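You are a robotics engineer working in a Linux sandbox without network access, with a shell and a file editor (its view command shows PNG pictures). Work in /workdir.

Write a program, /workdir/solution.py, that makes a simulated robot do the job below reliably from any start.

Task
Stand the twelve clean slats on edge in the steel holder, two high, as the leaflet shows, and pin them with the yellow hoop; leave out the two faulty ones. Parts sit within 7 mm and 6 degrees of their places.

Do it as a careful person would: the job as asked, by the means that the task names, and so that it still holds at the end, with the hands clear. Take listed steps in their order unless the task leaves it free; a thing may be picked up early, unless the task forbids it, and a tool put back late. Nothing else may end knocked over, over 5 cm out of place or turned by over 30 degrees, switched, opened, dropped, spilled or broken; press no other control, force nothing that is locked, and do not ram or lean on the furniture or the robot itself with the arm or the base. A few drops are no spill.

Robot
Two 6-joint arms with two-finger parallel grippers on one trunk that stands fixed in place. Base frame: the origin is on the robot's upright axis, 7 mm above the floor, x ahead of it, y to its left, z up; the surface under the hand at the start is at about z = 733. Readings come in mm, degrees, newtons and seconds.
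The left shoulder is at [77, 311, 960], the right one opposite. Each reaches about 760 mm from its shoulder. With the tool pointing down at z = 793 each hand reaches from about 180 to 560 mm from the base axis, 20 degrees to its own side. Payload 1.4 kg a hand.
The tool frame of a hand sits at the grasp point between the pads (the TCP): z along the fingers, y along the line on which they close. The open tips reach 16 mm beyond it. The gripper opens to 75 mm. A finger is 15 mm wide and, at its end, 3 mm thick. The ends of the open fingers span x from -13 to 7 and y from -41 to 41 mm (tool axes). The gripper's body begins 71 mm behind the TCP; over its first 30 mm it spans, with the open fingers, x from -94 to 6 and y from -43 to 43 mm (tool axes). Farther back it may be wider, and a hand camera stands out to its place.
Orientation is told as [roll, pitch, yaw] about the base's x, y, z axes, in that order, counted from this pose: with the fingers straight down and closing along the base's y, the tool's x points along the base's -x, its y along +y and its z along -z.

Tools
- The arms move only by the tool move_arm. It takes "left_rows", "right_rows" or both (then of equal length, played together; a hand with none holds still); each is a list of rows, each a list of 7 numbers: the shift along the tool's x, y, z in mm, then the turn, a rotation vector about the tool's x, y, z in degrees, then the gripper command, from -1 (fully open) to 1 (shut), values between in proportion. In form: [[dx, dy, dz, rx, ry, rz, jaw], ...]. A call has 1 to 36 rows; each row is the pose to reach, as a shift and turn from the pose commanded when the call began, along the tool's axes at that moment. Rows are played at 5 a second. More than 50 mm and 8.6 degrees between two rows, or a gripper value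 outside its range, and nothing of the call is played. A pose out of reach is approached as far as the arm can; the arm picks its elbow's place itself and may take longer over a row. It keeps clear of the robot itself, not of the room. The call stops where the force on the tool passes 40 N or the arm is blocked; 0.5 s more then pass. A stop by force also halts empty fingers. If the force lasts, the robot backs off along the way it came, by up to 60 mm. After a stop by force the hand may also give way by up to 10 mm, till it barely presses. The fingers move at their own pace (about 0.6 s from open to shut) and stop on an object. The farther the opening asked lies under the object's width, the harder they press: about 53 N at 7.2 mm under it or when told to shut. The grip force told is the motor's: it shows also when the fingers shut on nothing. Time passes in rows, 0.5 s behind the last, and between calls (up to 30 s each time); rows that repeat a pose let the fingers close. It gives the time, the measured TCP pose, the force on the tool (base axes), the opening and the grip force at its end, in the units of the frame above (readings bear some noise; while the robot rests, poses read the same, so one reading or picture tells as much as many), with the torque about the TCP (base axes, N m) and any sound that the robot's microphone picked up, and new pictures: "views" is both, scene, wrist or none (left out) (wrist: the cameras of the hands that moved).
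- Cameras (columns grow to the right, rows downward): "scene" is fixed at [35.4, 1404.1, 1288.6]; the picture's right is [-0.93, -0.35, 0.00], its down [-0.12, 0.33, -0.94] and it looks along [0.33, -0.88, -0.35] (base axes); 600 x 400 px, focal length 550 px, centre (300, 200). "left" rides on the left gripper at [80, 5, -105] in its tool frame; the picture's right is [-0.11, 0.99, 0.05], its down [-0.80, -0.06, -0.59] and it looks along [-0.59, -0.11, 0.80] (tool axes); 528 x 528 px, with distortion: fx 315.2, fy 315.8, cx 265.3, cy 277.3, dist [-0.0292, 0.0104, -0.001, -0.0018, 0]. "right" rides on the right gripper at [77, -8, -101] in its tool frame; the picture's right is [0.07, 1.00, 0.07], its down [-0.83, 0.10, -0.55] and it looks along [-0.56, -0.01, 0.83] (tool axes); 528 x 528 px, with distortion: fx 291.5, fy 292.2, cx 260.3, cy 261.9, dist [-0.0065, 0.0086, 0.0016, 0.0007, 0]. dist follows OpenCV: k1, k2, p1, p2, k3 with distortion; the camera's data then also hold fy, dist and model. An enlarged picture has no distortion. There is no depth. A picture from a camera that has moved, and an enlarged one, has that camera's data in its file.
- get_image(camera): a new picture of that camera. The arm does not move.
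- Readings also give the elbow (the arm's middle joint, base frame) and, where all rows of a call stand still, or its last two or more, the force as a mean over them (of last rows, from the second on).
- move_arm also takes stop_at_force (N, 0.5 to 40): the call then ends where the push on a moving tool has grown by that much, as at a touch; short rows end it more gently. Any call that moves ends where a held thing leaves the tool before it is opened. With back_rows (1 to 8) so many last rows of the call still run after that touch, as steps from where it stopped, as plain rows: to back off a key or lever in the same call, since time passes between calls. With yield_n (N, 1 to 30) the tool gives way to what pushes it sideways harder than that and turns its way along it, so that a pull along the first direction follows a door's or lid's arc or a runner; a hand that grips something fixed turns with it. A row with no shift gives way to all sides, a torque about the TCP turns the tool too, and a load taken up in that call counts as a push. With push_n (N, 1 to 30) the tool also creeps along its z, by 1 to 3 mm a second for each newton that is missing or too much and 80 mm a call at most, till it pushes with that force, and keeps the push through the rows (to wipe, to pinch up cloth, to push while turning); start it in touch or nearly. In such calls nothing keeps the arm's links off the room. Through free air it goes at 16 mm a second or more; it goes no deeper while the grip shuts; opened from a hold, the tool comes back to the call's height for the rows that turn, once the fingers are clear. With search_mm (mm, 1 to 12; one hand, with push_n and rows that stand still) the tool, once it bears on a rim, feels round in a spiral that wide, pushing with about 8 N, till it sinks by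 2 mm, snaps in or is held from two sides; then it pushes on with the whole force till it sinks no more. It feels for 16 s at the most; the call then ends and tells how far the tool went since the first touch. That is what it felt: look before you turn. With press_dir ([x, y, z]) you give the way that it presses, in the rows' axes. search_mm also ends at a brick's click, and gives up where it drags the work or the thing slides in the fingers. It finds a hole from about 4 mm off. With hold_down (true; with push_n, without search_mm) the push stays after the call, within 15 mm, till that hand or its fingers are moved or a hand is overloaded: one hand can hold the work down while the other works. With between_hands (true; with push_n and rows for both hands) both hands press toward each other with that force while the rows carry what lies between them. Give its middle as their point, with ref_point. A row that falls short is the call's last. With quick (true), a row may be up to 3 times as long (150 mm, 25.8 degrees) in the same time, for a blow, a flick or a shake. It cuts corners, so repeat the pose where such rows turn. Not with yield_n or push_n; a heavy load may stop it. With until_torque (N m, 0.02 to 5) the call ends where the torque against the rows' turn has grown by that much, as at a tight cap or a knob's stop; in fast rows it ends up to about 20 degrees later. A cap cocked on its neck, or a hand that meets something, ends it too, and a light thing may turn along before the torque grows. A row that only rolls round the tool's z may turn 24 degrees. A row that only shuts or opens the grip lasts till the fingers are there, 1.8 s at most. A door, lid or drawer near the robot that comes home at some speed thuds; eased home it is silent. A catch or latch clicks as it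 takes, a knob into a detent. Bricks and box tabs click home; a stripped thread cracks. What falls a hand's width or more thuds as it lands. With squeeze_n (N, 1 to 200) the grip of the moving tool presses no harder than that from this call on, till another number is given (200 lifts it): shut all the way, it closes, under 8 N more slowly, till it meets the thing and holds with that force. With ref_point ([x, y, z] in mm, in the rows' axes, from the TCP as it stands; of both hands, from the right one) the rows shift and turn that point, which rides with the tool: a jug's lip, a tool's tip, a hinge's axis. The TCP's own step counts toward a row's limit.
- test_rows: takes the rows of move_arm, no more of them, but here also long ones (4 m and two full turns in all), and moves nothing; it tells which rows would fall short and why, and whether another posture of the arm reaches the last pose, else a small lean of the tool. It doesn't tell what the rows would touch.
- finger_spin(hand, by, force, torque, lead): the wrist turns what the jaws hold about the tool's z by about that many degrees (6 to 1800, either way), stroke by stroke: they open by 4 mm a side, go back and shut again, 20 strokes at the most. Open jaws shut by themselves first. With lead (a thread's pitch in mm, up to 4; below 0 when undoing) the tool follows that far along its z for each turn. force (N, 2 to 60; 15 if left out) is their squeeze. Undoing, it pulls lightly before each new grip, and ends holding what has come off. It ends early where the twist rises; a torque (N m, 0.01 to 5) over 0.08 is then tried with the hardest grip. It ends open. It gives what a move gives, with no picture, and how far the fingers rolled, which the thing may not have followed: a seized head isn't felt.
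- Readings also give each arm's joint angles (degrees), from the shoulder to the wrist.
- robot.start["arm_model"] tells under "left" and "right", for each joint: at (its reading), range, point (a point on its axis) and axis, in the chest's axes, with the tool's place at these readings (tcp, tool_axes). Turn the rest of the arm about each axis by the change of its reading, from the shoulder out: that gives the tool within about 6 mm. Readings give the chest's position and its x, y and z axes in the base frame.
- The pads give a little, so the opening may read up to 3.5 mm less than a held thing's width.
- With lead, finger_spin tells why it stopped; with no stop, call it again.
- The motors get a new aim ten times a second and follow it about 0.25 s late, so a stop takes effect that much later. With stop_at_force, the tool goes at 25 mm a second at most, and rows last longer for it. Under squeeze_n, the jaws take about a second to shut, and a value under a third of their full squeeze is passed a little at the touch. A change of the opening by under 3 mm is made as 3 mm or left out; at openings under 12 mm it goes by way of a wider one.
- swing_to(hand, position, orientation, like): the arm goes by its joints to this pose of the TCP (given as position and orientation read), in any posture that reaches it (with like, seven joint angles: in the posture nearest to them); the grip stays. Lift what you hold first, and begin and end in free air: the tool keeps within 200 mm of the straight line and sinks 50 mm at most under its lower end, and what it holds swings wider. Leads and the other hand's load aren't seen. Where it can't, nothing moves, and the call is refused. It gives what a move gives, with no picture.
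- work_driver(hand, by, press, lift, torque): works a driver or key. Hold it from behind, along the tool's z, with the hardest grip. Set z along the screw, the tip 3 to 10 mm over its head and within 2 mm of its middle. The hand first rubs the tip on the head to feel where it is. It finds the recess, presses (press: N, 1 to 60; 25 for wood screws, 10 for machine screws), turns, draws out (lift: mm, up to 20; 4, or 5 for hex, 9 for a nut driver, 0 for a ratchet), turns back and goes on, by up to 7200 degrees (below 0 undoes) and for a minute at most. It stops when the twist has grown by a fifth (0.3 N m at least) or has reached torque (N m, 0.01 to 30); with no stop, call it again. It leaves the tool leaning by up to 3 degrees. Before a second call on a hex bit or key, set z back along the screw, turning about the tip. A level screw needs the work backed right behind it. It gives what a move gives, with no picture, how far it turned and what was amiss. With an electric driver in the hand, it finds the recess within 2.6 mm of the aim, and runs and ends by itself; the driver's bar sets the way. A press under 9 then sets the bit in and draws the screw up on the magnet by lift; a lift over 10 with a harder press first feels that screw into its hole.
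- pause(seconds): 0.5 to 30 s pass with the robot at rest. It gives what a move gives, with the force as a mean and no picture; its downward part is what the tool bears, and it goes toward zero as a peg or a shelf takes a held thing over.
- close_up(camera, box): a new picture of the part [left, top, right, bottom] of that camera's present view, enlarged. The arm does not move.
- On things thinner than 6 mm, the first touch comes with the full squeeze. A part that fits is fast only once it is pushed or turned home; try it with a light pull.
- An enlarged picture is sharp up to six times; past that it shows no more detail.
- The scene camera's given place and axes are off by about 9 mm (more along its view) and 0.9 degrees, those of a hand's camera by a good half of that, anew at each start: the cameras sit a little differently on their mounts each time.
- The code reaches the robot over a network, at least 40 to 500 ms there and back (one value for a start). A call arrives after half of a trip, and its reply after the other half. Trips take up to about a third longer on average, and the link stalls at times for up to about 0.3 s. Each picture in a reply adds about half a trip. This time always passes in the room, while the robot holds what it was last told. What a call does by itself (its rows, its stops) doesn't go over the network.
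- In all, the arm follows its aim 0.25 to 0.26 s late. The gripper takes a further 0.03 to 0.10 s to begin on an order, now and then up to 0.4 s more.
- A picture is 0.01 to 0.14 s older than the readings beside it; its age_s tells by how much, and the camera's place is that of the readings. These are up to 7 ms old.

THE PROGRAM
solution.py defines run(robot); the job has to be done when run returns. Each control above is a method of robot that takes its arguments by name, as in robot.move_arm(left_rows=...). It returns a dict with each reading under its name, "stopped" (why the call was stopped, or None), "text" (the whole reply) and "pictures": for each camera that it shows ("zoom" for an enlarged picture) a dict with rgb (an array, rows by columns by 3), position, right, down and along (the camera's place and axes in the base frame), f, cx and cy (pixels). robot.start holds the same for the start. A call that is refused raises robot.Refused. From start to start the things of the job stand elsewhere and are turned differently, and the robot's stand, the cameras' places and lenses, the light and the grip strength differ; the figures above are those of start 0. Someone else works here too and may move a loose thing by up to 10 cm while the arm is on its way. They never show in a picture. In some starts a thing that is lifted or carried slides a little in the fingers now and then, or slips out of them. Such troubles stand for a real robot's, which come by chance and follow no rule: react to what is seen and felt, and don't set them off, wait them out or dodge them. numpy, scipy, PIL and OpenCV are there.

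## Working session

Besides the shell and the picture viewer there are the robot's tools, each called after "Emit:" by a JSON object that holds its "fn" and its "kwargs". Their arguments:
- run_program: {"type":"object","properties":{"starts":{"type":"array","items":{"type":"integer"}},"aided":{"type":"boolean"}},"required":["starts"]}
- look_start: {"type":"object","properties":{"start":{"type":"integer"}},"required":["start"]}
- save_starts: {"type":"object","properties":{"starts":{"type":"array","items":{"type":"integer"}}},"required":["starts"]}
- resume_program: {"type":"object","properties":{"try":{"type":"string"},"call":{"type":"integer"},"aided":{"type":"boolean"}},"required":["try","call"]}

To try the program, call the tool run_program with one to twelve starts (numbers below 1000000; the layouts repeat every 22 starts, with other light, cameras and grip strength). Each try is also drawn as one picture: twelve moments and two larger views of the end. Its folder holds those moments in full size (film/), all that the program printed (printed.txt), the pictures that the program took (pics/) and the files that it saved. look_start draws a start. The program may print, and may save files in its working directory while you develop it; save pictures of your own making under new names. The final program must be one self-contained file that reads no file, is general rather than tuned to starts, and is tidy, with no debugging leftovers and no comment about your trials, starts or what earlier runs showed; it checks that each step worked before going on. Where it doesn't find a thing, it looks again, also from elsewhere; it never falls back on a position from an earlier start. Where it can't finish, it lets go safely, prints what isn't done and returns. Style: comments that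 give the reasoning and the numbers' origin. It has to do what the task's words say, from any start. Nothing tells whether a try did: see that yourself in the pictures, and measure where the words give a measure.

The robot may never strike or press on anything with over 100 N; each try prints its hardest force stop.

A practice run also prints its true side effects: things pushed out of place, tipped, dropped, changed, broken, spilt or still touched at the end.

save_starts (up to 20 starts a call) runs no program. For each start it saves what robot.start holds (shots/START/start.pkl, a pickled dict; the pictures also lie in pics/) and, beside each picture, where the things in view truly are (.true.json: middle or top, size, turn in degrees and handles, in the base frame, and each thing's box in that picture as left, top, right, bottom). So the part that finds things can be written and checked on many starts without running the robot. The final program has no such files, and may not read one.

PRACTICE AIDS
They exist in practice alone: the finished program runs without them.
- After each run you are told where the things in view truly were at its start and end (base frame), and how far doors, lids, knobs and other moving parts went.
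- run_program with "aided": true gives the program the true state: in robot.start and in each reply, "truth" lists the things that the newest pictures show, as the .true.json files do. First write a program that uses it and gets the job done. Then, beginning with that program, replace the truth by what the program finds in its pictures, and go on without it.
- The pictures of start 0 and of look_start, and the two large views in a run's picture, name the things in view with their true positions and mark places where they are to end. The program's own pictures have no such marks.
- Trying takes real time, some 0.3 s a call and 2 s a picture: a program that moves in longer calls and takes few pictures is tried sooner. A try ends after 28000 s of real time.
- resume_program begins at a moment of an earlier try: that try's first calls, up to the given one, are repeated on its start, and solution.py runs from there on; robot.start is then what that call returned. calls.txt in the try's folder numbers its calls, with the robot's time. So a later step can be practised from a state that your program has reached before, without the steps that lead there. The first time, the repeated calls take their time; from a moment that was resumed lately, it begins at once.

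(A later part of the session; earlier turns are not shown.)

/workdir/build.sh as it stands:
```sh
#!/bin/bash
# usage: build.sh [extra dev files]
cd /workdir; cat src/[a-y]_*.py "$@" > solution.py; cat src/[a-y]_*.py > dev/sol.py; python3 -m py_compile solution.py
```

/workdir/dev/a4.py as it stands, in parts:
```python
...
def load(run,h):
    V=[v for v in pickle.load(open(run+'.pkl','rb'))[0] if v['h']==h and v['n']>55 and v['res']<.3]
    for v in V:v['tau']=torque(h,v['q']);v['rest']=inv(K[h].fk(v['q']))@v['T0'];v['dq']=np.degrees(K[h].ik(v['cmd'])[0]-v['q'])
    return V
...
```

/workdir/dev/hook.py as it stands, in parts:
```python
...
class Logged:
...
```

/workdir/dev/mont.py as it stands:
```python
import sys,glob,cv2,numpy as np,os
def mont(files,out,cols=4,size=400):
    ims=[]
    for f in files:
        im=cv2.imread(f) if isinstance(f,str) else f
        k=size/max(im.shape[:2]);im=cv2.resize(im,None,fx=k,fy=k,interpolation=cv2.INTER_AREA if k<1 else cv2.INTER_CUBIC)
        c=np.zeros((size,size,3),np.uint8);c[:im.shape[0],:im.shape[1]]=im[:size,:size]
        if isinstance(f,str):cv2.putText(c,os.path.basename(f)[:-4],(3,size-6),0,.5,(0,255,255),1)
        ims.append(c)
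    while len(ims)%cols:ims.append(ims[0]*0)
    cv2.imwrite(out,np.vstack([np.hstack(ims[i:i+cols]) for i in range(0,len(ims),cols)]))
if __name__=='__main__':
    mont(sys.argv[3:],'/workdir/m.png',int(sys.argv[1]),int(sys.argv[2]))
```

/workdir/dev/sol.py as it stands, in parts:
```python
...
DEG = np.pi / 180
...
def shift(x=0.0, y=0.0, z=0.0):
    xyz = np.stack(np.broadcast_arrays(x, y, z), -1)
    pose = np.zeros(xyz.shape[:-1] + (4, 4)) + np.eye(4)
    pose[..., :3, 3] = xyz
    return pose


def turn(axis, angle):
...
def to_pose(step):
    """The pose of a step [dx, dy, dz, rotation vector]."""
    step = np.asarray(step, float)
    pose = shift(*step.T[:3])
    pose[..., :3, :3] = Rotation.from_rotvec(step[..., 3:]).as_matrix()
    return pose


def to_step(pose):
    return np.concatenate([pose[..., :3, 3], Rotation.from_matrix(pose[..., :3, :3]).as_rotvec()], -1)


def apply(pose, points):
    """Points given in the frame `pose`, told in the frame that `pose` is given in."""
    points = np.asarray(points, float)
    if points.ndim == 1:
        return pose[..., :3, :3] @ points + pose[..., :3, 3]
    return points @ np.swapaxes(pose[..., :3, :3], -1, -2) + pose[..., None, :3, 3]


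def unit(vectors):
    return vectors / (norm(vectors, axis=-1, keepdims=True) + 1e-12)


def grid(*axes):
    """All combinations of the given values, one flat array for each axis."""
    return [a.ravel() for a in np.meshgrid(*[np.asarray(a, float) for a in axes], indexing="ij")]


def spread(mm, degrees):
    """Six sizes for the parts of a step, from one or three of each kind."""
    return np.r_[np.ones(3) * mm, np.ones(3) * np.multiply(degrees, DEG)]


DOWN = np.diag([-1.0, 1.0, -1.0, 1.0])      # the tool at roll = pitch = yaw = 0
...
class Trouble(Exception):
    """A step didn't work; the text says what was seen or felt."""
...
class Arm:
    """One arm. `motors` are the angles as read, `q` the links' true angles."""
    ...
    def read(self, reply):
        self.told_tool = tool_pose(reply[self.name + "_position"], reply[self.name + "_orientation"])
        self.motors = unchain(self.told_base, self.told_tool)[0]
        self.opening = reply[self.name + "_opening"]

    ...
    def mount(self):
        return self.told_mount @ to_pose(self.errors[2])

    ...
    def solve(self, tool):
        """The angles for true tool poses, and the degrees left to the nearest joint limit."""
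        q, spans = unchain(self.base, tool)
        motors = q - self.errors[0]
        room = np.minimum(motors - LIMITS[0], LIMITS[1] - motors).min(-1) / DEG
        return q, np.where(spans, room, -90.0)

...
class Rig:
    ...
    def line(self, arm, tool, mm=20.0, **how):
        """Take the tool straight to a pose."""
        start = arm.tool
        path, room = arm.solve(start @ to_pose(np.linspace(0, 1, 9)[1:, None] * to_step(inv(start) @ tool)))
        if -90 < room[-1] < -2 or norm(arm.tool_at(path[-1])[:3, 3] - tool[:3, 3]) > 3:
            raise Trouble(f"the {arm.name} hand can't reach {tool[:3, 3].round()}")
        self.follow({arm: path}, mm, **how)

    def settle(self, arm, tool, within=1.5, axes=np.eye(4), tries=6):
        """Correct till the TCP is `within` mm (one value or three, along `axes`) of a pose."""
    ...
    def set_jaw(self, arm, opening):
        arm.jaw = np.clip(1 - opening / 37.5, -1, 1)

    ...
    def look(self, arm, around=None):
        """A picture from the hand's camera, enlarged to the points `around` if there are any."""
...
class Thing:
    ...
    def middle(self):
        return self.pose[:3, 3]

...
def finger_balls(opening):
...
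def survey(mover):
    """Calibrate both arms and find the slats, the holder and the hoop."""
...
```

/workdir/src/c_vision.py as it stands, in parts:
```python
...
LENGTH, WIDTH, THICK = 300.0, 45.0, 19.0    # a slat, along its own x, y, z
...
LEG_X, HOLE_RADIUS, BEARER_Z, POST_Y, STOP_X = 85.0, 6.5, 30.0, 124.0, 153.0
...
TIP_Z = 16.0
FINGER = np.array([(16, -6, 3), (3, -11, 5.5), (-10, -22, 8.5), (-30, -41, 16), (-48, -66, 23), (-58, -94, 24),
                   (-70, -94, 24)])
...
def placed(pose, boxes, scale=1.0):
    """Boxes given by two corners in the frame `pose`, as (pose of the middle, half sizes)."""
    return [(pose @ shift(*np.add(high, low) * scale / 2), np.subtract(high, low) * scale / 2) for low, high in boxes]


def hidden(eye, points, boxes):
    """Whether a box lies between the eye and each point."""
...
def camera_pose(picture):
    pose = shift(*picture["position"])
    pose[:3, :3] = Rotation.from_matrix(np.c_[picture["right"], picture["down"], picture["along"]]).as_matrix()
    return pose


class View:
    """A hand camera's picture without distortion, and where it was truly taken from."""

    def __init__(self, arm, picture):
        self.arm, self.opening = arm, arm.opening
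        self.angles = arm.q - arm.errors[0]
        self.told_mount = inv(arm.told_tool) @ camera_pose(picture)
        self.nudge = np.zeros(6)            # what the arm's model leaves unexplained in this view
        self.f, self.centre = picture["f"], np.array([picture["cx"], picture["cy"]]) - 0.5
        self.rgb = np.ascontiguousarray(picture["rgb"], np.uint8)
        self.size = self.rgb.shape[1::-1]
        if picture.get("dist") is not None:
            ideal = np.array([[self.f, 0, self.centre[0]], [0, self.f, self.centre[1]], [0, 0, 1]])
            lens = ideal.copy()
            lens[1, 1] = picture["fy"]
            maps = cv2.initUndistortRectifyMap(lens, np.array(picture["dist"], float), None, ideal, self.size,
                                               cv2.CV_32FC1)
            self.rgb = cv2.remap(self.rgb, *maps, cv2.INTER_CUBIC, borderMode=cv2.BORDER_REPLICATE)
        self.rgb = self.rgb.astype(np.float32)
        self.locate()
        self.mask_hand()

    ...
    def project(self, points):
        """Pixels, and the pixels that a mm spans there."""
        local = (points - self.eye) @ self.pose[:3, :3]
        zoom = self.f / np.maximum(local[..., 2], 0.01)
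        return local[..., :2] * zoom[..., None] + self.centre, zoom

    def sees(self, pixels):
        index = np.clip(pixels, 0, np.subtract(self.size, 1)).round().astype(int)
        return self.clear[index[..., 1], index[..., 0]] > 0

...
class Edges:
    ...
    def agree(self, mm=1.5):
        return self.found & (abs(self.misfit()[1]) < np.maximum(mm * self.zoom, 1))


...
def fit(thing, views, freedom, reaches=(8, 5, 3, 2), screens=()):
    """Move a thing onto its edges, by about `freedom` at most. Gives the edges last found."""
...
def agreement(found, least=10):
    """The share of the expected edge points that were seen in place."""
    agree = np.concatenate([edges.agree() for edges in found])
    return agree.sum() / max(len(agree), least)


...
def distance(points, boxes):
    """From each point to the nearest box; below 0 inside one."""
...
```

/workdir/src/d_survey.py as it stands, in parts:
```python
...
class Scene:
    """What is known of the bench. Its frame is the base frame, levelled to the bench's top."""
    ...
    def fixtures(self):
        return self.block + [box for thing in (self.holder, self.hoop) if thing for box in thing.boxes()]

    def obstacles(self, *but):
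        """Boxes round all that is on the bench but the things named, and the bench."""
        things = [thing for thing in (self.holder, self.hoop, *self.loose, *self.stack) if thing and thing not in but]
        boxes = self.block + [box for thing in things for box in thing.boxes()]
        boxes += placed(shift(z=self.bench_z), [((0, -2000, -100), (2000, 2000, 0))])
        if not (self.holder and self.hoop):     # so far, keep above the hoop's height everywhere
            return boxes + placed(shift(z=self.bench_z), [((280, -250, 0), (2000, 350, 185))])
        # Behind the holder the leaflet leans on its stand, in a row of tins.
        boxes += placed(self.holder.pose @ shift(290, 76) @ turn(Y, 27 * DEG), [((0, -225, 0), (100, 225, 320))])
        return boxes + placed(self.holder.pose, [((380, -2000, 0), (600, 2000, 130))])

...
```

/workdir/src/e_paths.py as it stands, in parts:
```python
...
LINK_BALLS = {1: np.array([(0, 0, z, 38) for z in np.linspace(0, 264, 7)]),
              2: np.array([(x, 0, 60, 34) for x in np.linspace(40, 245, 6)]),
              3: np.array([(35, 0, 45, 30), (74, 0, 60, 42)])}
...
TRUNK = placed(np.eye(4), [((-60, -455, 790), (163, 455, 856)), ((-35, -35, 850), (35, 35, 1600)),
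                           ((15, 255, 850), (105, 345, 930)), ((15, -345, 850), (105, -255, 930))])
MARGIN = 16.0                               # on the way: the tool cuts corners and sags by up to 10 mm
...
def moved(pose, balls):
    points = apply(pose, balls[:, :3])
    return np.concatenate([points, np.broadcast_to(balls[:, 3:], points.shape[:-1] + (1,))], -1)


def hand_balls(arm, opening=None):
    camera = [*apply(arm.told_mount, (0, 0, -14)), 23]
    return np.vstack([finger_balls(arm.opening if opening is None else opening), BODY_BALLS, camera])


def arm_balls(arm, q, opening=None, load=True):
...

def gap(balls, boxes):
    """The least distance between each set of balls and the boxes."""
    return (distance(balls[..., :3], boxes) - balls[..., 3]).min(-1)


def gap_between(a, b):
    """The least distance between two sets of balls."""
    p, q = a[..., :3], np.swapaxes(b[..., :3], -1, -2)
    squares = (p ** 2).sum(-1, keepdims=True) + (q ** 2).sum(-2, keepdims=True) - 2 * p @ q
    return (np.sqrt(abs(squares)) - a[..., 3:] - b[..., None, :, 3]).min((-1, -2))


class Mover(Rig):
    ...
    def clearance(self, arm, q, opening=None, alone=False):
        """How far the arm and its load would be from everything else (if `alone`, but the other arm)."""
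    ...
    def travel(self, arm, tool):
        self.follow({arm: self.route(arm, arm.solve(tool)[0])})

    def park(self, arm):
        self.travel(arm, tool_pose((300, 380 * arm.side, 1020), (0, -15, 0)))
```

```bash
cd /workdir && python3 - <<'EOF'
p='/workdir/src/e_paths.py';s=open(p).read()
s=s.replace('''def gap(balls, boxes):''','''def hand_boxes(arm):
    """The hand as a screen before the other camera."""
    half = arm.opening / 2
    boxes = [((x, -half - thick, z), (8, half + thick, front)) for front, (z, x, thick) in zip(FINGER[:, 0], FINGER[1:])]
    return placed(arm.tool, boxes + [((-94, -43, -200), (8, 43, -70))])


def gap(balls, boxes):''')
s=s.rstrip()+'''

    def view_from(self, arm, points, direction, away, screens=()):
        """Take a camera to where it sees `points`, from about `direction` and about `away` mm off."""
        bearing, rise, far, spin = grid(np.arange(0, 360, 15) * DEG, np.arange(15, 90, 12) * DEG,
                                        (0.85, 1, 1.3, 1.7), np.arange(0, 360, 20) * DEG)
        eyes = shift(*points.mean(0)) @ turn(Z, bearing) @ turn(Y, -90 * DEG - rise) @ shift(z=-far * away)
        # The camera's free band lies 15 degrees ahead of the tool's z; beyond it come the fingers.
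        tools = eyes @ turn(Z, spin) @ inv(shift(*arm.mount[:3, 3]) @ turn(Y, -15 * DEG))
        q, room = arm.solve(tools)
        cost = (np.arccos(np.clip(-eyes[:, :3, Z] @ unit(np.array(direction)), -1, 1)) / (30 * DEG)
                + 2 * abs(np.log(far)) + abs(q - arm.q).max(1) / (150 * DEG))
        order = np.argsort(np.where(room > 4, cost, np.inf))[:min(500, (room > 4).sum())]
        lens = View(arm, self.robot.start["pictures"][arm.name], arm.told_mount)
        seen = lens.sees(lens.project(apply(arm.tool @ inv(tools[order]), points))[0])
        screens = [*screens, *hand_boxes(self.other(arm))]
        seen &= ~hidden(eyes[order, None, :3, 3], points + np.zeros((len(order), 1, 1)), screens)
        order = order[np.argsort(cost[order] - 8 * seen.mean(1))]
        for batch in np.array_split(order, 12):
            clear = batch[self.clearance(arm, q[batch], 75) > MARGIN + 4] if len(batch) else []
            if len(clear):
                return self.travel(arm, tools[clear[0]])
        raise Trouble(f"the {arm.name} camera finds no place to look from")


'''
open(p,'w').write(s)
p='/workdir/src/c_vision.py';s=open(p).read()
s=s.replace('''    def __init__(self, arm, picture):
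        self.arm, self.opening''','''    def __init__(self, arm, picture, told_mount=None):
        self.arm, self.opening''')
s=s.replace('''        self.told_mount = inv(arm.told_tool) @ camera_pose(picture)
''','''        self.told_mount = inv(arm.told_tool) @ camera_pose(picture) if told_mount is None else told_mount
''')
open(p,'w').write(s)
EOF
cat > src/g_slats.py <<'EOF'
# ---------------------------------------------------------------------------
# A slat's way: one hand picks it up across its width and holds it out; the other takes it
# by its upper edge and stands it in the holder. No wrist could roll it alone this near the bench.
# ---------------------------------------------------------------------------

ON_EDGE = turn(X, 90 * DEG)                 # a slat's own frame in an upright one
SLIDE = spread((12, 0.4, 6), (0.3, 8, 0.3))     # how a thing can move between the pads (tool axes)


def grip_pose(along, pitch, tips):
    """The tool astride a bar that runs along x: pointing ahead by `pitch`, its lowest corner at z = `tips`."""
    return shift(along, 0, tips + TIP_Z * np.cos(pitch) + 5 * abs(np.sin(pitch))) @ turn(Y, -pitch) @ DOWN


def seated(in_hand, axis):
    """A pose in the hand once the pads have centred it and squared its `axis` to themselves."""
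    normal = in_hand[:3, axis] * np.sign(in_hand[Y, axis])
    pose = to_pose(np.r_[0, 0, 0, np.cross(normal, [0, 1, 0])]) @ in_hand
    return shift(y=-pose[Y, 3]) @ pose


class Options:
    """Ways to do a step, as arrays of equal length; indexing picks among them."""

    def __init__(self, **arrays):
        vars(self).update(arrays)

    def __len__(self):
        return len(self.cost)

    def __getitem__(self, index):
        return Options(**{name: values[index] for name, values in vars(self).items()})

    def best(self, count=None):
        return self[np.argsort(self.cost)[:count]]


def lack(value, wanted):
    """A cost: 0 where `value` is as large as wanted, growing to 1 where it is zero."""
    return np.maximum(1 - value / wanted, 0) ** 2


class Stacker(Mover):

    def reachable(self, arm, options, *tools):
        """The options whose tool poses the arm reaches, with the joint angles of the first as `q`."""
        solved = [arm.solve(tool) for tool in tools]
        room = np.min([room for _, room in solved], 0)
        bend = np.min([q[:, 2] for q, _ in solved], 0) / DEG + 76
        options.q, options.cost = solved[0][0], options.cost + 2 * lack(room, 8) + 3 * lack(bend, 50)
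        return options[room > 2]

    def pick_options(self, arm, slat, pose=None):
        k = self.scene.scale
        flip, along, pitch = grid((0, np.pi), np.arange(-90, 91, 10), np.arange(-10, 41, 5) * DEG)
        grip = grip_pose(along, pitch, 3.5 - THICK / 2 * k)
        tool = (slat.pose if pose is None else pose) @ turn(Z, flip) @ grip
        options = Options(flip=flip, along=along, pitch=pitch, grip=grip, tool=tool,
                          cost=(along / 80) ** 2 + (pitch / (45 * DEG)) ** 2)
        options = self.reachable(arm, options, tool, tool @ shift(z=-50))
        if not len(options):
            return options
        # The room beside the slat is shared out: half inside the fingers, half outside.
        balls = arm_balls(arm, options.q, WIDTH * k)[:, len(LINK_BALLS[1]):]
        options.spare = gap(balls, self.scene.obstacles(slat)[1:] + TRUNK)
        options.cost += 8 * lack(options.spare, 14)
        return options[(options.spare > 4) & (gap(balls[:, -1:], self.scene.obstacles()) > 3)].best()

    def slot(self, index):
        """The upright frame of a place in the stack, 2 mm off the stop."""
        (layer, place), k = divmod(index, 6), self.scene.scale
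        return self.scene.holder.pose @ shift((STOP_X - LENGTH / 2) * k - 2, (POST_Y - THICK * (place + 0.5)) * k,
                                              (BEARER_Z + WIDTH * (layer + 0.5)) * k)

    def offset(self, x, y, z):
        """A shift along the holder's axes."""
        return shift(*self.scene.holder.pose[:3, :3] @ [x, y, z])

    def place_options(self, arm, index):
        """A finger must fit between the slat and the one before. Its outer face slopes by 11 degrees,
        so a slat that leans out by as much can have its foot in place; let go, it rights itself."""
        k = self.scene.scale
        along, pitch, lean, extra = grid(np.arange(-100, 41, 10), np.arange(0, 56, 5) * DEG,
                                         np.array([11] if index == 11 else [11, 5, 0]) * DEG,
                                         (0, 7, 14) if index % 6 < 2 else (0,))
        out = extra + np.maximum(1.5, (index % 6 > 0) * 9.5 - WIDTH * k * np.sin(lean))
        foot = shift(0, -THICK / 2 * k, -WIDTH / 2 * k)
        stand = self.slot(index) @ shift(y=-out) @ foot @ turn(X, lean) @ inv(foot)
        grip = grip_pose(along, pitch, WIDTH / 2 * k - 14)
        options = Options(along=along, pitch=pitch, lean=lean, out=out, stand=stand, grip=grip,
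                          cost=(along / 70) ** 2 + (pitch / (45 * DEG)) ** 2 + out / 10)
        options = self.reachable(arm, options, stand @ grip, self.offset(-20, -20, 60) @ stand @ grip)
        if not len(options):
            return options
        balls = arm_balls(arm, options.q, THICK * k + 4, load=False)[:, len(LINK_BALLS[1]):]
        options.spare = np.minimum(gap(balls, self.scene.fixtures() + TRUNK),
                                   (balls[:, -1, Z] - balls[:, -1, 3]) - (options.stand[:, Z, 3] + WIDTH / 2 * k)
                                   + 100 * (options.along < -60))
        options.cost += 6 * lack(options.spare, 10)
        return options[options.spare > 3].best()

    def hands_apart(self, giver, giving, taking):
        """The gap between the hands, for grips given in the slat's own and in its upright frame."""
        taker, k = self.other(giver), self.scene.scale
        return gap_between(moved(turn(X, 90 * DEG * taker.side) @ giving, hand_balls(giver, WIDTH * k + 10)),
                           moved(taking, hand_balls(taker, THICK * k + 14)))

    def pair_up(self, giver, picks, places):
        """The cheapest pick and place whose grips leave room for each other, or None."""
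        cost = picks.cost[:, None] + places.cost
        apart = abs(picks.along[:, None] - places.along)
        order = np.argsort(np.where(apart > 35, cost, np.inf), axis=None)[:min(400, (apart > 35).sum())]
        for i, j in zip(*np.unravel_index(order, cost.shape)) if cost.size else ():
            if self.hands_apart(giver, picks.grip[i], places.grip[j]) > 12:
                return picks[i], places[j]
        return None

    def holds(self, arm, width):
        """The pads give by up to 3.5 mm."""
        return -5 < arm.opening - width * self.scene.scale < 2.5

    def pick(self, arm, slat, way):
        k = self.scene.scale
        self.set_jaw(arm, WIDTH * k + np.clip(way.spare, 6, 22))
        self.travel(arm, way.tool @ shift(z=-50))
        self.line(arm, way.tool @ shift(z=-24))
        self.settle(arm, way.tool @ shift(z=-24), (4, 1.2, 4), way.tool, 3)
        self.line(arm, way.tool, 12)
        self.grip(arm, 0)
        self.grip(arm, 0)
        if not self.holds(arm, WIDTH):
            raise Trouble(f"the fingers shut to {arm.opening} mm")
        self.scene.loose.remove(slat)
        arm.held, arm.in_hand = slat, seated(inv(arm.tool) @ slat.pose @ turn(Z, way.flip), Y)
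        slat.lying = False
        self.line(arm, shift(z=15) @ way.tool @ shift(z=-30))

    def meeting(self, giver, grip):
        """Where the hands meet, as the slat's upright frame: low, and over bare bench in case it falls."""
        taker, scene = self.other(giver), self.scene
        x, y, z, yaw, pitch, roll = grid(np.arange(330, 520, 45), np.arange(-280, 281, 40), np.arange(70, 280, 40),
                                         np.array([-25, 0, 25]) * DEG, np.array([-15, 0]) * DEG,
                                         np.array([30, 45, 60]) * DEG)
        pose = shift(x, y, scene.bench_z + z) @ turn(Z, yaw) @ turn(Y, pitch) @ turn(X, -roll * taker.side)
        giving = turn(X, 90 * DEG * taker.side) @ inv(giver.in_hand)
        below = apply(pose, [(-130, 0, 0), (0, 0, 0), (130, 0, 0)]) * [1, 1, 0] + [0, 0, scene.bench_z + 5]
        cost = (z / 100 + abs(yaw) + 2 * abs(pitch) + abs(roll - 45 * DEG)
                + 2 * lack(np.maximum(distance(below, scene.fixtures()), 0), 60).mean(1)
                + 0.5 * lack(np.maximum(distance(below, scene.obstacles()[1:]), 0), 60).mean(1))
        options = Options(pose=pose, cost=cost)
        options = self.reachable(giver, options, pose @ giving, pose @ giving @ shift(z=-45))
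        options.q_giver = options.q
        options = self.reachable(taker, options, options.pose @ grip, options.pose @ grip @ shift(z=-45)).best()
        for first in range(0, len(options), 30):
            some = options[first:first + 30]
            clear = ((self.clearance(giver, some.q_giver, 70, alone=True) > MARGIN + 4)
                     & (self.clearance(taker, some.q, 50, alone=True) > MARGIN + 4))
            if clear.any():
                return some.pose[clear][0]
        raise Trouble("the hands find no place to meet")

    def hand_over(self, giver, grip):
        taker, slat, k = self.other(giver), giver.held, self.scene.scale
        upright = turn(X, -90 * DEG * taker.side)
        pose = self.meeting(giver, grip)
        self.travel(giver, pose @ inv(giver.in_hand @ upright))
        self.set_jaw(taker, THICK * k + 20)
        self.travel(taker, pose @ grip @ shift(z=-45))
        self.measure_held(giver)
        tool = slat.pose @ upright @ grip
        self.line(taker, tool)
        self.settle(taker, tool, (3, 1.5, 1.2), tool, 3)
        self.grip(taker, 0)
        self.grip(taker, 0)
        if not self.holds(taker, THICK):
            raise Trouble(f"the taking fingers shut to {taker.opening} mm")
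        taker.held, taker.in_hand = slat, seated(inv(taker.tool) @ giver.tool @ giver.in_hand @ upright @ ON_EDGE, Z)
        giver.held = None
        self.grip(giver, WIDTH * k + 18)
        self.line(giver, giver.tool @ shift(z=-45))
        self.measure_held(taker)

    def measure_held(self, arm):
        thing = arm.held
        thing.pose = arm.tool @ arm.in_hand
        views = [self.look(a) for a in self.arms]
        freedom = (abs(arm.in_hand[:3, :3].T).round() @ SLIDE.reshape(2, 3).T).T.ravel()
        found = fit(thing, views, freedom)
        arm.in_hand = inv(arm.tool) @ thing.pose
        return found

    def place(self, arm, way):
        slat, k, other = arm.held, self.scene.scale, self.other(arm)
        above = self.offset(-20, -20, 60) @ way.stand @ ON_EDGE
        self.set_jaw(other, 75)
        self.park(other)
        self.travel(arm, above @ inv(arm.in_hand))
        self.view_from(other, apply(above, slat.balls[:, :3] * k), (-0.2, other.side, 0.8), 260, self.scene.fixtures())
        self.measure_held(arm)
        tool = way.stand @ ON_EDGE @ inv(arm.in_hand)
        self.line(arm, self.offset(-5, -4, 8) @ tool)
        self.settle(arm, self.offset(0, 0, 4) @ tool, (1.5, 1.2, 3), self.scene.holder.pose, 4)
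        self.line(arm, shift(z=-1.5) @ tool, 5, touching=True)
        self.grip(arm, THICK * k + 4)
        arm.held = None
        slat.pose = self.slot(len(self.scene.stack)) @ shift(y=-way.out) @ ON_EDGE
        self.scene.stack.append(slat)
        self.line(arm, shift(z=22) @ tool, 8)
        self.line(arm, self.offset(-20, -20, 60) @ tool)

    def push_options(self, arm, start, end):
        """Tool poses that put the shut fingers' tips at `start`, free to go on to `end` with nothing
        but the tips touching."""
        bearing, tilt, yaw = grid(np.arange(0, 360, 15) * DEG, np.arange(15, 61, 7.5) * DEG, np.arange(0, 360, 15) * DEG)
        tool = shift(*start) @ turn(Z, bearing) @ turn(Y, -tilt) @ turn(Z, yaw - bearing) @ DOWN @ shift(z=-TIP_Z)
        options = Options(tool=tool, cost=(tilt / (60 * DEG)) ** 2 + 2 * (tool[:, :3, X] @ unit(end - start)) ** 2)
        options = self.reachable(arm, options, shift(*end - start) @ tool, tool, shift(z=25) @ tool @ shift(z=-25)).best(600)
        balls = arm_balls(arm, options.q, 0)[:, len(LINK_BALLS[1]):]
        back = norm(balls[..., :3] - end, axis=-1)
        spare = (distance(balls[..., :3], self.scene.obstacles() + TRUNK) - balls[..., 3]) / np.minimum(back, 70)
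        options.spare = np.where(back > 18, spare, 1).min(1)
        options.cost += 6 * lack(options.spare, 0.25)
        return options[options.spare > 0.05].best()

    def close_up_row(self, index):
        arm, k, slat = self.right, self.scene.scale, self.scene.stack[index]
        face = apply(self.slot(index), (0, -THICK / 2 * k - 3, -WIDTH / 2 * k + 6))
        inward = self.scene.holder.pose[:3, Y]
        out = (self.slot(index)[:3, 3] - slat.middle) @ inward
        start = face - (out + 8) * inward
        was, slat.pose = slat.pose, self.slot(index) @ ON_EDGE
        way = self.push_options(arm, start, face)[0]
        slat.pose = was
        self.set_jaw(arm, 0)
        self.travel(arm, shift(z=25) @ way.tool @ shift(z=-25))
        self.line(arm, shift(z=1.5) @ way.tool)
        self.settle(arm, way.tool, (4, 3, 1.2), self.scene.holder.pose, 3)
        self.line(arm, shift(*(out + 9) * inward) @ way.tool, 5, force=1.5 * inward)
        print('pushed to', inward @ (apply(arm.tool, (0, 0, 16)) - face))
        slat.pose = self.slot(index) @ ON_EDGE
        self.line(arm, shift(z=25) @ way.tool @ shift(z=-25))


EOF
python3 - <<'EOF'
p='/workdir/src/d_survey.py';s=open(p).read()
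s=s.replace('''        """Boxes round all that is on the bench but the things named, and the bench."""''','''        """Boxes round the bench (the first) and all that is on it, but the things named."""''')
s=s.replace('''        boxes = self.block + [box for thing in things for box in thing.boxes()]
        boxes += placed(shift(z=self.bench_z), [((0, -2000, -100), (2000, 2000, 0))])
''','''        boxes = placed(shift(z=self.bench_z), [((0, -2000, -100), (2000, 2000, 0))])
        boxes += self.block + [box for thing in things for box in thing.boxes()]
''')
open(p,'w').write(s)
EOF
cat >> dev/hook.py <<'EOF'
def save_state(m, extra=None):
    """state for resume_program at call number R.n"""
    R = m.robot; d = {k: v for k, v in vars(m).items() if k != 'robot'}
    _dump((d, R.start, R.n, extra), open(f'state_{R.n}.pkl', 'wb')); print(f'[state {R.n} t={R.t}]')
class _P(_pk.Pickler):
    def persistent_id(s, o):
        return o.__name__ if isinstance(o, type) and globals().get(o.__name__) is o and o.__module__ == Arm.__module__ else None
class _U(_pk.Unpickler):
    def persistent_load(s, n): return globals()[n]
def _dump(o, f): _P(f).dump(o); f.close()
def _load(p): return _U(open(p, 'rb')).load()
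def load_state(cls, robot, path):
    d, start, n, extra = _load(path)
    R = Logged(robot) if robot else type('R', (), {})()
    R.start = start; R.n = n
    m = cls.__new__(cls); vars(m).update(d); m.robot = R
    return m, extra
def overlay(found, name=None):
    ims = {}
    for e in found:
        im = ims.setdefault(id(e.view), np.ascontiguousarray(e.view.rgb[..., ::-1] * (0.75 + .25 * e.view.clear[..., None])).astype(np.uint8))
        if not len(e.local): continue
        for p, f, a in zip(e.view.project(apply(e.thing.pose, e.local))[0], e.found, e.agree()):
            cv2.circle(im, tuple(int(v) for v in np.clip(p * 16, -1e5, 1e5)), 28, (0, 255, 0) if a else (0, 255, 255) if f else (0, 0, 255), -1, cv2.LINE_AA, 4)
    ims = list(ims.values())
    if name:
        for i, im in enumerate(ims): cv2.imwrite(f'{name}_{i}.jpg', im)
    return ims
EOF
cat > dev/r2.py <<'EOF'
_mh=Stacker.measure_held
def mh(self,arm):
    a=arm.in_hand;f=_mh(self,arm);d=to_step(arm.in_hand@inv(a))/spread(1,1)
    print('  held',arm.name,self.robot.n,'d',d,'agree',[(int(e.agree().sum()),len(e.found)) for e in f],'open',arm.opening);overlay(f,f'ov{self.robot.n:04d}');return f
Stacker.measure_held=mh
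def cycle(m):
    sc=m.scene;i=len(sc.stack);taker=m.left if i%6<3 else m.right;giver=m.other(taker)
    places=m.place_options(taker,i)
    for slat in sorted([s for s in sc.loose if s.flaw<.05],key=lambda s:norm(s.middle-sc.holder.middle)):
        if apply(inv(sc.holder.pose),slat.middle)[1]*giver.side<0:continue
        pr=m.pair_up(giver,m.pick_options(giver,slat),places)
        if pr:break
    a,b=pr
    print(i,giver.name,slat.middle,'pick',a.along,round(a.pitch/DEG),a.spare.round(1),'place',b.along,round(b.pitch/DEG),round(b.lean/DEG),b.out.round(1),b.spare.round(1))
    m.pick(giver,slat,a);m.hand_over(giver,b.grip);m.place(taker,b);m.park(m.left)
    def chk():
        m.set_jaw(m.right,75);m.view_from(m.right,apply(slat.pose,slat.balls[:,:3]*sc.scale),(-.3,-1,1),260,sc.fixtures())
        f=fit(slat,[m.look(m.right)],spread((10,.5,10),(.3,3,.3)),screens=sc.fixtures());overlay(f,f'ov{m.robot.n:04d}')
        print('  seen',to_step(inv(m.slot(i))@slat.pose@inv(ON_EDGE))/spread(1,1),agreement(f).round(2),[(t['centre'],t['yaw'],t['tilt']) for t in m.robot.truth if t['centre'][2]>770 and 'slat' in t['name']][-12:])
    chk();m.close_up_row(i);chk();m.park(m.right);save_state(m)
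def run(robot):
    R=Logged(robot);m=Stacker(R,Scene())
    try:
        survey(m);save_state(m)
        for i in range(4):cycle(m)
    except Exception:_tb.print_exc()
EOF
./build.sh dev/hook.py dev/r2.py
```

```text
(no output)
```

Emit:
{"fn": "run_program", "kwargs": {"starts": [0], "aided": true}}

```text
start 0: the program ran to its end; ended at 415 s after 240 calls; force stops 0; side effects: none; picture: runs/011_start0/film.png
truly, at the start (base frame, mm): clean slat middle [461.0, 176.0, 742.0], turned -7.0 degrees; clean slat middle [492.0, 266.0, 742.0], turned 3.0 degrees; clean slat middle [518.0, 409.0, 742.0], turned -7.0 degrees; clean slat middle [572.0, 521.0, 742.0], turned 2.0 degrees; clean slat middle [533.0, 618.0, 742.0], turned 1.0 degrees; clean slat middle [414.0, -125.0, 742.0], turned -5.0 degrees; clean slat middle [357.0, -212.0, 742.0], turned 7.0 degrees; clean slat middle [356.0, -304.0, 742.0], turned -3.0 degrees; clean slat middle [390.0, -490.0, 742.0], turned -24.0 degrees; clean slat middle [319.0, -574.0, 742.0], turned -15.0 degrees; clean slat middle [697.0, 283.0, 742.0], turned -93.0 degrees; clean slat middle [631.0, -150.0, 742.0], turned 79.0 degrees; yellow keeper hoop middle [444.0, 128.0, 816.0], turned -99.0 degrees; blue-grey slat middle [474.0, 351.0, 742.0], turned -8.0 degrees; knot-ridden slat middle [382.0, -380.0, 742.0], turned -9.0 degrees
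truly, at the end (base frame, mm): clean slat middle [461.0, 176.0, 742.0], turned -7.0 degrees; clean slat middle [425.0, -7.0, 784.0], turned -9.0 degrees; clean slat middle [518.0, 409.0, 742.0], turned -7.0 degrees; clean slat middle [572.0, 521.0, 742.0], turned 2.0 degrees; clean slat middle [533.0, 618.0, 742.0], turned 1.0 degrees; clean slat middle [434.0, 47.0, 784.0], turned -9.0 degrees; clean slat middle [431.0, 29.0, 784.0], turned -9.0 degrees; clean slat middle [428.0, 11.0, 784.0], turned -9.0 degrees; clean slat middle [390.0, -490.0, 742.0], turned -24.0 degrees; clean slat middle [319.0, -574.0, 742.0], turned -15.0 degrees; clean slat middle [697.0, 283.0, 742.0], turned -93.0 degrees; clean slat middle [631.0, -150.0, 742.0], turned 79.0 degrees; yellow keeper hoop middle [444.0, 128.0, 816.0], turned -99.0 degrees; knot-ridden slat middle [382.0, -380.0, 742.0], turned -9.0 degrees; blue-grey slat middle [474.0, 351.0, 742.0], turned -8.0 degrees
  -0.1] 0.93 [([434.0, 47.0, 784.0], -9.0, 90), ([806.0, -74.0, 874.0], -102.0, 0)]
pushed to -1.3599357505200922
  seen [-0.6 -1.5 -0.4  0.1  0.  -0. ] 1.0 [([434.0, 47.0, 784.0], -9.0, 90), ([806.0, -74.0, 874.0], -102.0, 0)]
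[state 111 t=203.9]
1 right [ 366.5 -213.8  740.1] pick 20.0 0 44.9 place -20.0 10 11 1.5 27.7
  held right 121 d [ 0.   0.  -1.2 -0.  -0.   0.1] agree [(29, 39), (12, 13)] open 42.7
  held left 128 d [ 2.2  0.  -0.8 -0.   0.  -0.1] agree [(10, 12), (29, 35)] open 17.5
  held left 133 d [-1.2  0.   0.9  0.   0.   0.1] agree [(10, 12), (46, 76)] open 17.5
  seen [-1.8 -1.3 -0.1  0.1 -0.  -0.1] 0.68 [([434.0, 47.0, 784.0], -9.0, 90), ([431.0, 29.0, 784.0], -9.0, 90), ([806.0, -74.0, 874.0], -102.0, 0)]
pushed to -1.488246495460283
  seen [-1.1 -1.4 -0.2  0.1 -0.  -0.1] 0.68 [([434.0, 47.0, 784.0], -9.0, 90), ([431.0, 29.0, 784.0], -9.0, 90), ([806.0, -74.0, 874.0], -102.0, 0)]
[state 152 t=271.3]
2 right [ 365.8 -306.   740.1] pick 20.0 0 23.1 place -20.0 15 11 1.5 46.2
  held right 162 d [ 2.1  0.  -1.5  0.  -0.1  0.1] agree [(33, 39), (11, 13)] open 42.5
  held left 170 d [-4.3  0.1  0.5  0.   0.2 -0. ] agree [(14, 15), (28, 36)] open 17.5
  held left 175 d [ 3.  -0.1  0.2 -0.  -0.   0.1] agree [(12, 14), (49, 76)] open 17.5
  seen [-1.3 -1.1 -0.4  0.1  0.  -0. ] 0.72 [([434.0, 47.0, 784.0], -9.0, 90), ([431.0, 29.0, 784.0], -9.0, 90), ([428.0, 11.0, 784.0], -9.0, 90), ([806.0, -74.0, 874.0], -102.0, 0)]
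pushed to -1.062960509167472
  seen [-0.9 -1.6 -0.2  0.1  0.  -0.1] 0.69 [([434.0, 47.0, 784.0], -9.0, 90), ([431.0, 29.0, 784.0], -9.0, 90), ([428.0, 11.0, 784.0], -9.0, 90), ([806.0, -74.0, 874.0], -102.0, 0)]
[state 194 t=340.4]
3 left [501.2 266.5 740.1] pick -30.0 5 34.9 place 20.0 5 11 1.5 40.2
  held left 204 d [-0.2 -0.1 -1.2 -0.1 -0.2  0. ] agree [(11, 13), (32, 38)] open 42.5
  held right 213 d [ 0.   0.2 -0.6  0.  -0.2  0.1] agree [(31, 33), (9, 16)] open 17.5
  held right 218 d [ 0.8 -0.2  0.6  0.  -0.1  0.4] agree [(45, 67), (21, 21)] open 17.5
  seen [-0.5 -1.4 -0.3  0.  -0.   0. ] 0.84 [([425.0, -7.0, 784.0], -9.0, 90), ([434.0, 47.0, 784.0], -9.0, 90), ([431.0, 29.0, 784.0], -9.0, 90), ([428.0, 11.0, 784.0], -9.0, 90), ([806.0, -74.0, 874.0], -102.0, 0)]
pushed to -1.1488894048461051
  seen [-0.9 -1.3 -0.2  0.  -0.   0. ] 0.83 [([425.0, -7.0, 784.0], -9.0, 90), ([434.0, 47.0, 784.0], -9.0, 90), ([431.0, 29.0, 784.0], -9.0, 90), ([428.0, 11.0, 784.0], -9.0, 90), ([806.0, -74.0, 874.0], -102.0, 0)]
[state 240 t=415.2]
```

```bash
cd /workdir && head -8 runs/011_start0/printed.txt | cut -c1-200; ls runs/011_start0 | tr '\n' ' '; cd runs/011_start0; python3 ../../dev/mont.py 4 450 ov0162_{0,1}.jpg ov0175_{0,1}.jpg ov0218_{0,1}.jpg $(ls ov019*_0.jpg | tail -1) $(ls ov023*_0.jpg | tail -1)
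```

```text
[state 67 t=123.5]
0 right [ 423.7 -126.1  740.1] pick 20.0 0 18.0 place -20.0 10 0 1.5 12.7
  held right 78 d [-0.   0.1 -1.3 -0.   0.  -0. ] agree [(28, 37), (11, 13)] open 42.5
  held left 87 d [ 2.5  0.2 -1.1  0.   0.1 -0.1] agree [(11, 12), (29, 35)] open 17.5
  held left 92 d [-1.3 -0.   1.  -0.1 -0.1  0.1] agree [(10, 11), (51, 76)] open 17.5
  seen [-1.2 -1.1 -0.1  0.1 -0.  -0.1] 0.93 [([434.0, 47.0, 784.0], -9.0, 90), ([806.0, -74.0, 874.0], -102.0, 0)]
pushed to -1.3599357505200922
  seen [-0.6 -1.5 -0.4  0.1  0.  -0. ] 1.0 [([434.0, 47.0, 784.0], -9.0, 90), ([806.0, -74.0, 874.0], -102.0, 0)]
calls.txt film film.png ov0078_0.jpg ov0078_1.jpg ov0087_0.jpg ov0087_1.jpg ov0092_0.jpg ov0092_1.jpg ov0102_0.jpg ov0110_0.jpg ov0121_0.jpg ov0121_1.jpg ov0128_0.jpg ov0128_1.jpg ov0133_0.jpg ov0133_1.jpg ov0145_0.jpg ov0151_0.jpg ov0162_0.jpg ov0162_1.jpg ov0170_0.jpg ov0170_1.jpg ov0175_0.jpg ov0175_1.jpg ov0187_0.jpg ov0193_0.jpg ov0204_0.jpg ov0204_1.jpg ov0213_0.jpg ov0213_1.jpg ov0218_0.jpg ov0218_1.jpg ov0230_0.jpg ov0239_0.jpg pics printed.txt solution.py state_111.pkl state_152.pkl state_194.pkl state_240.pkl state_67.pkl 
```

View /workdir/m.png

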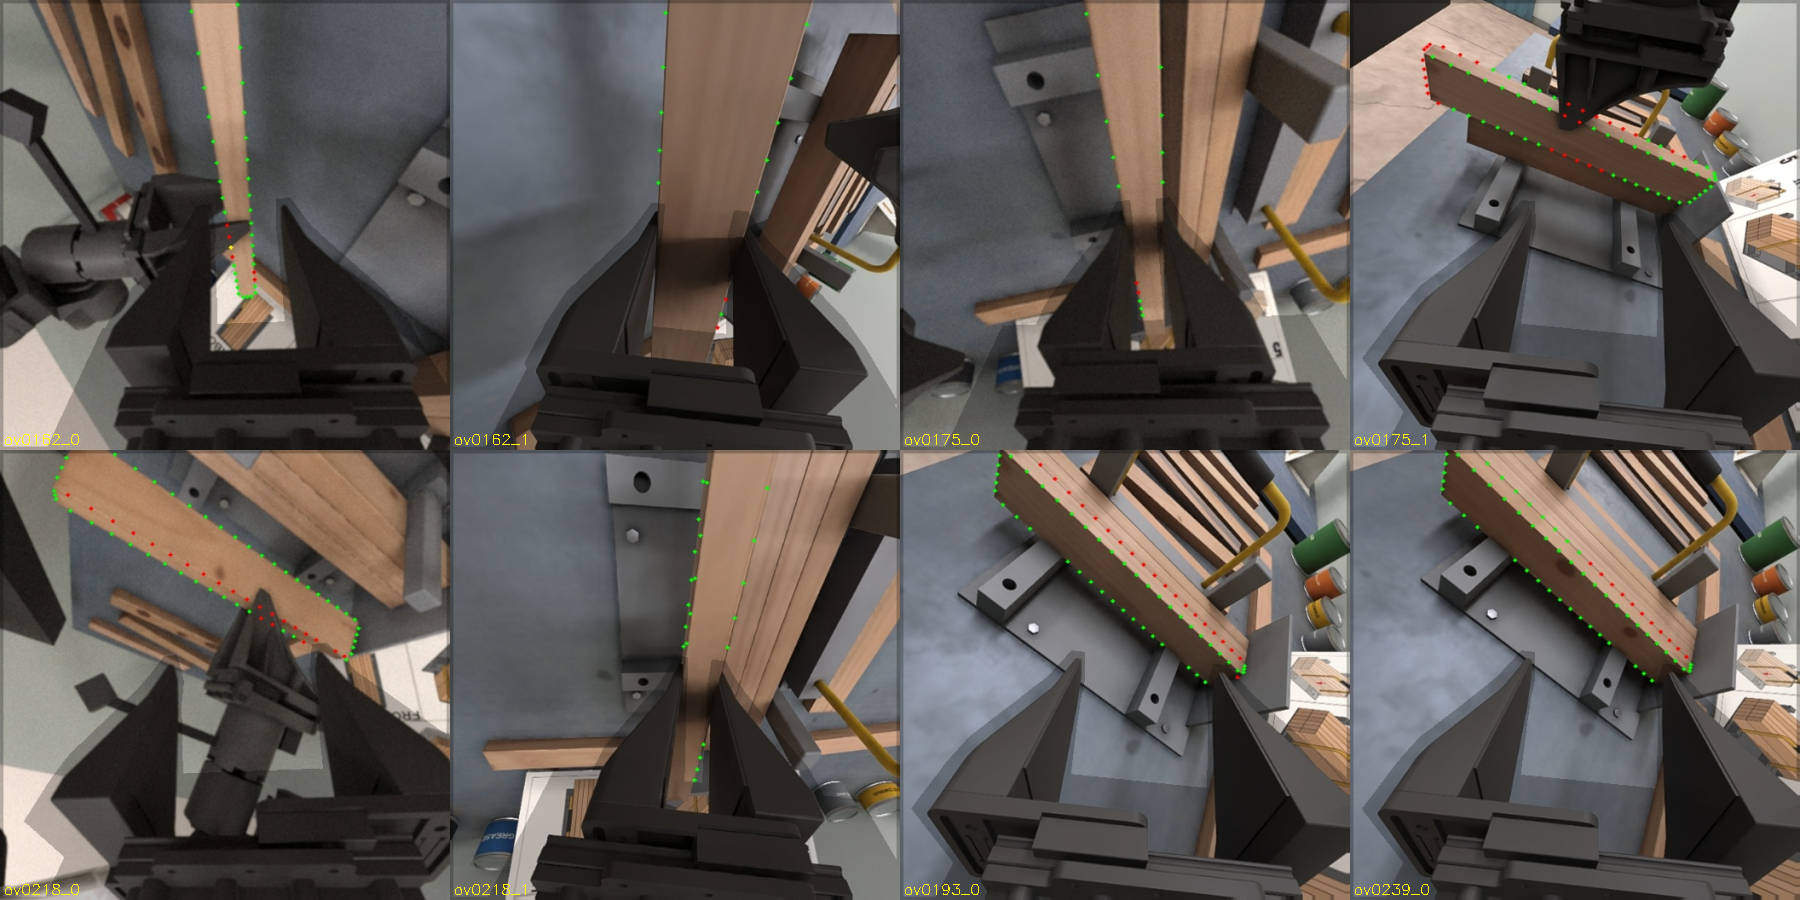

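```bash
cd /workdir && sed -n '64,70p' runs/011_start0/calls.txt | cut -c1-150; cat > dev/r3.py <<'EOF'
def run(robot):
    m,_=load_state(Stacker,robot,'/workdir/runs/011_start0/state_67.pkl');sc=m.scene;k=sc.scale;R=m.robot
    def tr(s):
        R.get_image(camera='scene');t=min([t for t in R.truth if 'slat' in t['name']],key=lambda t:norm(t['centre']+np.array([9.5,0,-2])-s.middle));return t
    def upd(s):
        t=tr(s);s.pose=shift(*(t['centre']+np.array([9.5,0,-2])))@turn(Z,t['yaw']*DEG);return t['centre'],t['yaw']
    arm=m.left
    s=max(sc.loose,key=lambda s:s.middle[1])
    m.set_jaw(arm,0)
    for a,pitch,roll,P,d in[(-110,40,0,5,40),(-110,45,90,5,-40),(-60,55,-100,5,40),(-60,55,100,9,-40),(-60,55,100,2.5,30)]:
      try:
        p=apply(s.pose,(a,0,9.5*k));b=np.arctan2(p[1]-300,p[0]-60)
        T=turn(Z,b)@turn(Y,-pitch*DEG)@turn(Z,roll*DEG)@DOWN
        fb=moved(T,finger_balls(0));i=np.argmin(fb[:,2]-fb[:,3]);T=shift(*(p-fb[i,:3]+[0,0,fb[i,3]]))@T
        m.travel(arm,shift(z=30)@T);m.line(arm,shift(z=2)@T);F=np.array([0,0,-P]);m.line(arm,T,force=F);t0=arm.tool
        v=s.pose[:3,1]*d;p0=s.pose
        m.line(arm,shift(*v)@T,8,force=F+unit(v)*.5*(P+1));t1=arm.tool
        m.line(arm,shift(z=30)@t1);r=upd(s)
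        print(a,pitch,roll,P,'z',(t0[2,3]-T[2,3]).round(1),(t1[2,3]-T[2,3]).round(1),'hand',(t1-t0)[:3,3],'slat pt',apply(s.pose,(a,0,0))-apply(p0,(a,0,0)),r)
      except Trouble as e:print(e)
    for a,pitch in[(-100,20),(-135,35)]:
        g=grip_pose(a*k,pitch*DEG,3.5-9.5*k);w=Options(tool=s.pose@g,spare=20,flip=0)
        m.pick(arm,s,w);m.line(arm,shift(z=40)@arm.tool);print(a,tr(s));R.pause(seconds=5);print(tr(s),m.reply['left_finger_force'])
        m.line(arm,w.tool);m.grip(arm,65);arm.held=None;sc.loose.append(s);m.line(arm,w.tool@shift(z=-50));print(upd(s))
EOF
./build.sh dev/hook.py dev/r3.py
```

```text
64 116.8 s get_image
65 119.0 s move_arm
66 119.1 s get_image
67 123.5 s move_arm
68 136.8 s move_arm
69 137.8 s move_arm
70 138.7 s move_arm
```

Emit:
{"fn": "resume_program", "kwargs": {"try": "011_start0", "call": 67, "aided": true}}

```text
start 0: the program crashed; ended at 186 s after 37 calls; force stops 0; side effects: row slat5 is still touched; picture: runs/012_start0/film.png
truly, at the start (base frame, mm): clean slat middle [461.0, 176.0, 742.0], turned -7.0 degrees; clean slat middle [492.0, 266.0, 742.0], turned 3.0 degrees; clean slat middle [518.0, 409.0, 742.0], turned -7.0 degrees; clean slat middle [572.0, 521.0, 742.0], turned 2.0 degrees; clean slat middle [533.0, 618.0, 742.0], turned 1.0 degrees; clean slat middle [414.0, -125.0, 742.0], turned -5.0 degrees; clean slat middle [357.0, -212.0, 742.0], turned 7.0 degrees; clean slat middle [356.0, -304.0, 742.0], turned -3.0 degrees; clean slat middle [390.0, -490.0, 742.0], turned -24.0 degrees; clean slat middle [319.0, -574.0, 742.0], turned -15.0 degrees; clean slat middle [697.0, 283.0, 742.0], turned -93.0 degrees; clean slat middle [631.0, -150.0, 742.0], turned 79.0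 degrees; yellow keeper hoop middle [444.0, 128.0, 816.0], turned -99.0 degrees; blue-grey slat middle [474.0, 351.0, 742.0], turned -8.0 degrees; knot-ridden slat middle [382.0, -380.0, 742.0], turned -9.0 degrees
truly, at the end (base frame, mm): clean slat middle [461.0, 176.0, 742.0], turned -7.0 degrees; clean slat middle [492.0, 266.0, 742.0], turned 3.0 degrees; clean slat middle [518.0, 409.0, 742.0], turned -7.0 degrees; clean slat middle [572.0, 521.0, 742.0], turned 2.0 degrees; clean slat middle [533.0, 669.0, 742.0], turned -17.0 degrees; clean slat middle [414.0, -125.0, 742.0], turned -5.0 degrees; clean slat middle [357.0, -212.0, 742.0], turned 7.0 degrees; clean slat middle [356.0, -304.0, 742.0], turned -3.0 degrees; clean slat middle [390.0, -490.0, 742.0], turned -24.0 degrees; clean slat middle [319.0, -574.0, 742.0], turned -15.0 degrees; clean slat middle [697.0, 283.0, 742.0], turned -93.0 degrees; clean slat middle [631.0, -150.0, 742.0], turned 79.0 degrees; yellow keeper hoop middle [444.0, 128.0, 816.0], turned -99.0 degrees; knot-ridden slat middle [382.0, -380.0, 742.0], turned -9.0 degrees; blue-grey slat middle [474.0, 351.0, 742.0], turned -8.0 degrees
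-110 40 0 5 z 0.2 0.4 hand [-1.8 45.8  0.2] slat pt [ 0.4 43.2 -0.1] ([531.0, 644.0, 742.0], -8.0)
-110 45 90 5 z -0.2 -17.5 hand [-11.2 -50.9 -17.3] slat pt [-0.3 -2.9  0. ] ([531.0, 643.0, 742.0], -7.0)
-60 55 -100 5 z -0.9 -0.8 hand [ 2.1 49.4  0.1] slat pt [ 2.3 25.2  0. ] ([532.0, 661.0, 742.0], -14.0)
-60 55 100 9 z -2.1 -18.8 hand [-12.5 -54.9 -16.6] slat pt [-1.5 -7.   0. ] ([531.0, 656.0, 742.0], -12.0)
-60 55 100 2.5 z 0.3 0.1 hand [ 5.  33.8 -0.3] slat pt [ 3.3 18.1  0. ] ([533.0, 669.0, 742.0], -17.0)
Traceback (most recent call last):
  File "solution.py", line 1374, in run
    m.pick(arm,s,w);m.line(arm,shift(z=40)@arm.tool);print(a,tr(s));R.pause(seconds=5);print(tr(s),m.reply['left_finger_force'])
    ~~~~~~^^^^^^^^^
  File "solution.py", line 1184, in pick
    self.line(arm, way.tool, 12)
    ~~~~~~~~~^^^^^^^^^^^^^^^^^^^
  File "solution.py", line 305, in line
    raise Trouble(f"the {arm.name} hand can't reach {tool[:3, 3].round()}")
<run_path>.Trouble: the left hand can't reach [451. 697. 751.]
```

```bash
cd /workdir && cat > dev/r3.py <<'EOF'
def run(robot):
    m,_=load_state(Stacker,robot,'/workdir/runs/011_start0/state_67.pkl');sc=m.scene;k=sc.scale;R=m.robot
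    def tr(s):
        R.get_image(camera='scene');t=min([t for t in R.truth if 'slat' in t['name']],key=lambda t:norm(t['centre']+np.array([9.5,0,-2])-s.middle));return t['centre'],t['yaw'],t['tilt'],t['foot_top_z']
    def upd(s):
        t=tr(s);s.pose=shift(*(t[0]+np.array([9.5,0,-2])))@turn(Z,t[1]*DEG);return t[:2]
    arm=m.left
    s=max(sc.loose,key=lambda s:s.middle[1])
    for a,pitch in[(-100,20),(-135,30)]:
        g=grip_pose(a*k,pitch*DEG,3.5-9.5*k);w=Options(tool=s.pose@g,spare=20,flip=0)
        m.pick(arm,s,w);m.line(arm,shift(z=40)@arm.tool);print(a,tr(s));R.pause(seconds=5);print(tr(s),m.reply['left_finger_force'])
        m.line(arm,w.tool);m.grip(arm,65);arm.held=None;sc.loose.append(s);m.line(arm,w.tool@shift(z=-50));print(upd(s))
    s=max(sc.loose,key=lambda s:s.middle[0]);print(upd(s))
    m.set_jaw(arm,0)
    for a,pitch,roll,P,ang,d in[(120,55,90,3,0,20),(120,60,90,3,50,30),(-120,58,90,3,-50,25),(110,45,90,3,60,40),(50,45,60,3,60,30)]:
      try:
        p=apply(s.pose,(a,22.5*k+9,9.5*k));b=np.arctan2(p[1]-300,p[0]-60)
        T=turn(Z,b)@turn(Y,-pitch*DEG)@turn(Z,roll*DEG)@DOWN
        fb=moved(T,finger_balls(0));i=np.argmin(fb[:,2]-fb[:,3]);T=shift(*(p-fb[i,:3]+[0,0,fb[i,3]]))@T
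        m.travel(arm,shift(z=20)@T);F=np.array([0,0,-P]);T=shift(z=-5)@T;m.line(arm,T,force=F);t0=arm.tool
        R.get_image(camera='left')
        v=s.pose[:3,:3]@[np.sin(ang*DEG),-np.cos(ang*DEG),0]*d;p0=s.pose
        m.line(arm,shift(*v)@T,8,force=F+unit(v)*.5*(P+1));t1=arm.tool
        m.line(arm,shift(z=30)@t1);r=upd(s)
        print(a,pitch,roll,P,'z',(t0[2,3]-T[2,3]).round(1),(t1[2,3]-T[2,3]).round(1),'v',v,'hand',(t1-t0)[:3,3],'slat pt',apply(s.pose,(a,0,0))-apply(p0,(a,0,0)),r)
      except Trouble as e:print(e)
EOF
./build.sh dev/hook.py dev/r3.py
```

```text
(no output)
```

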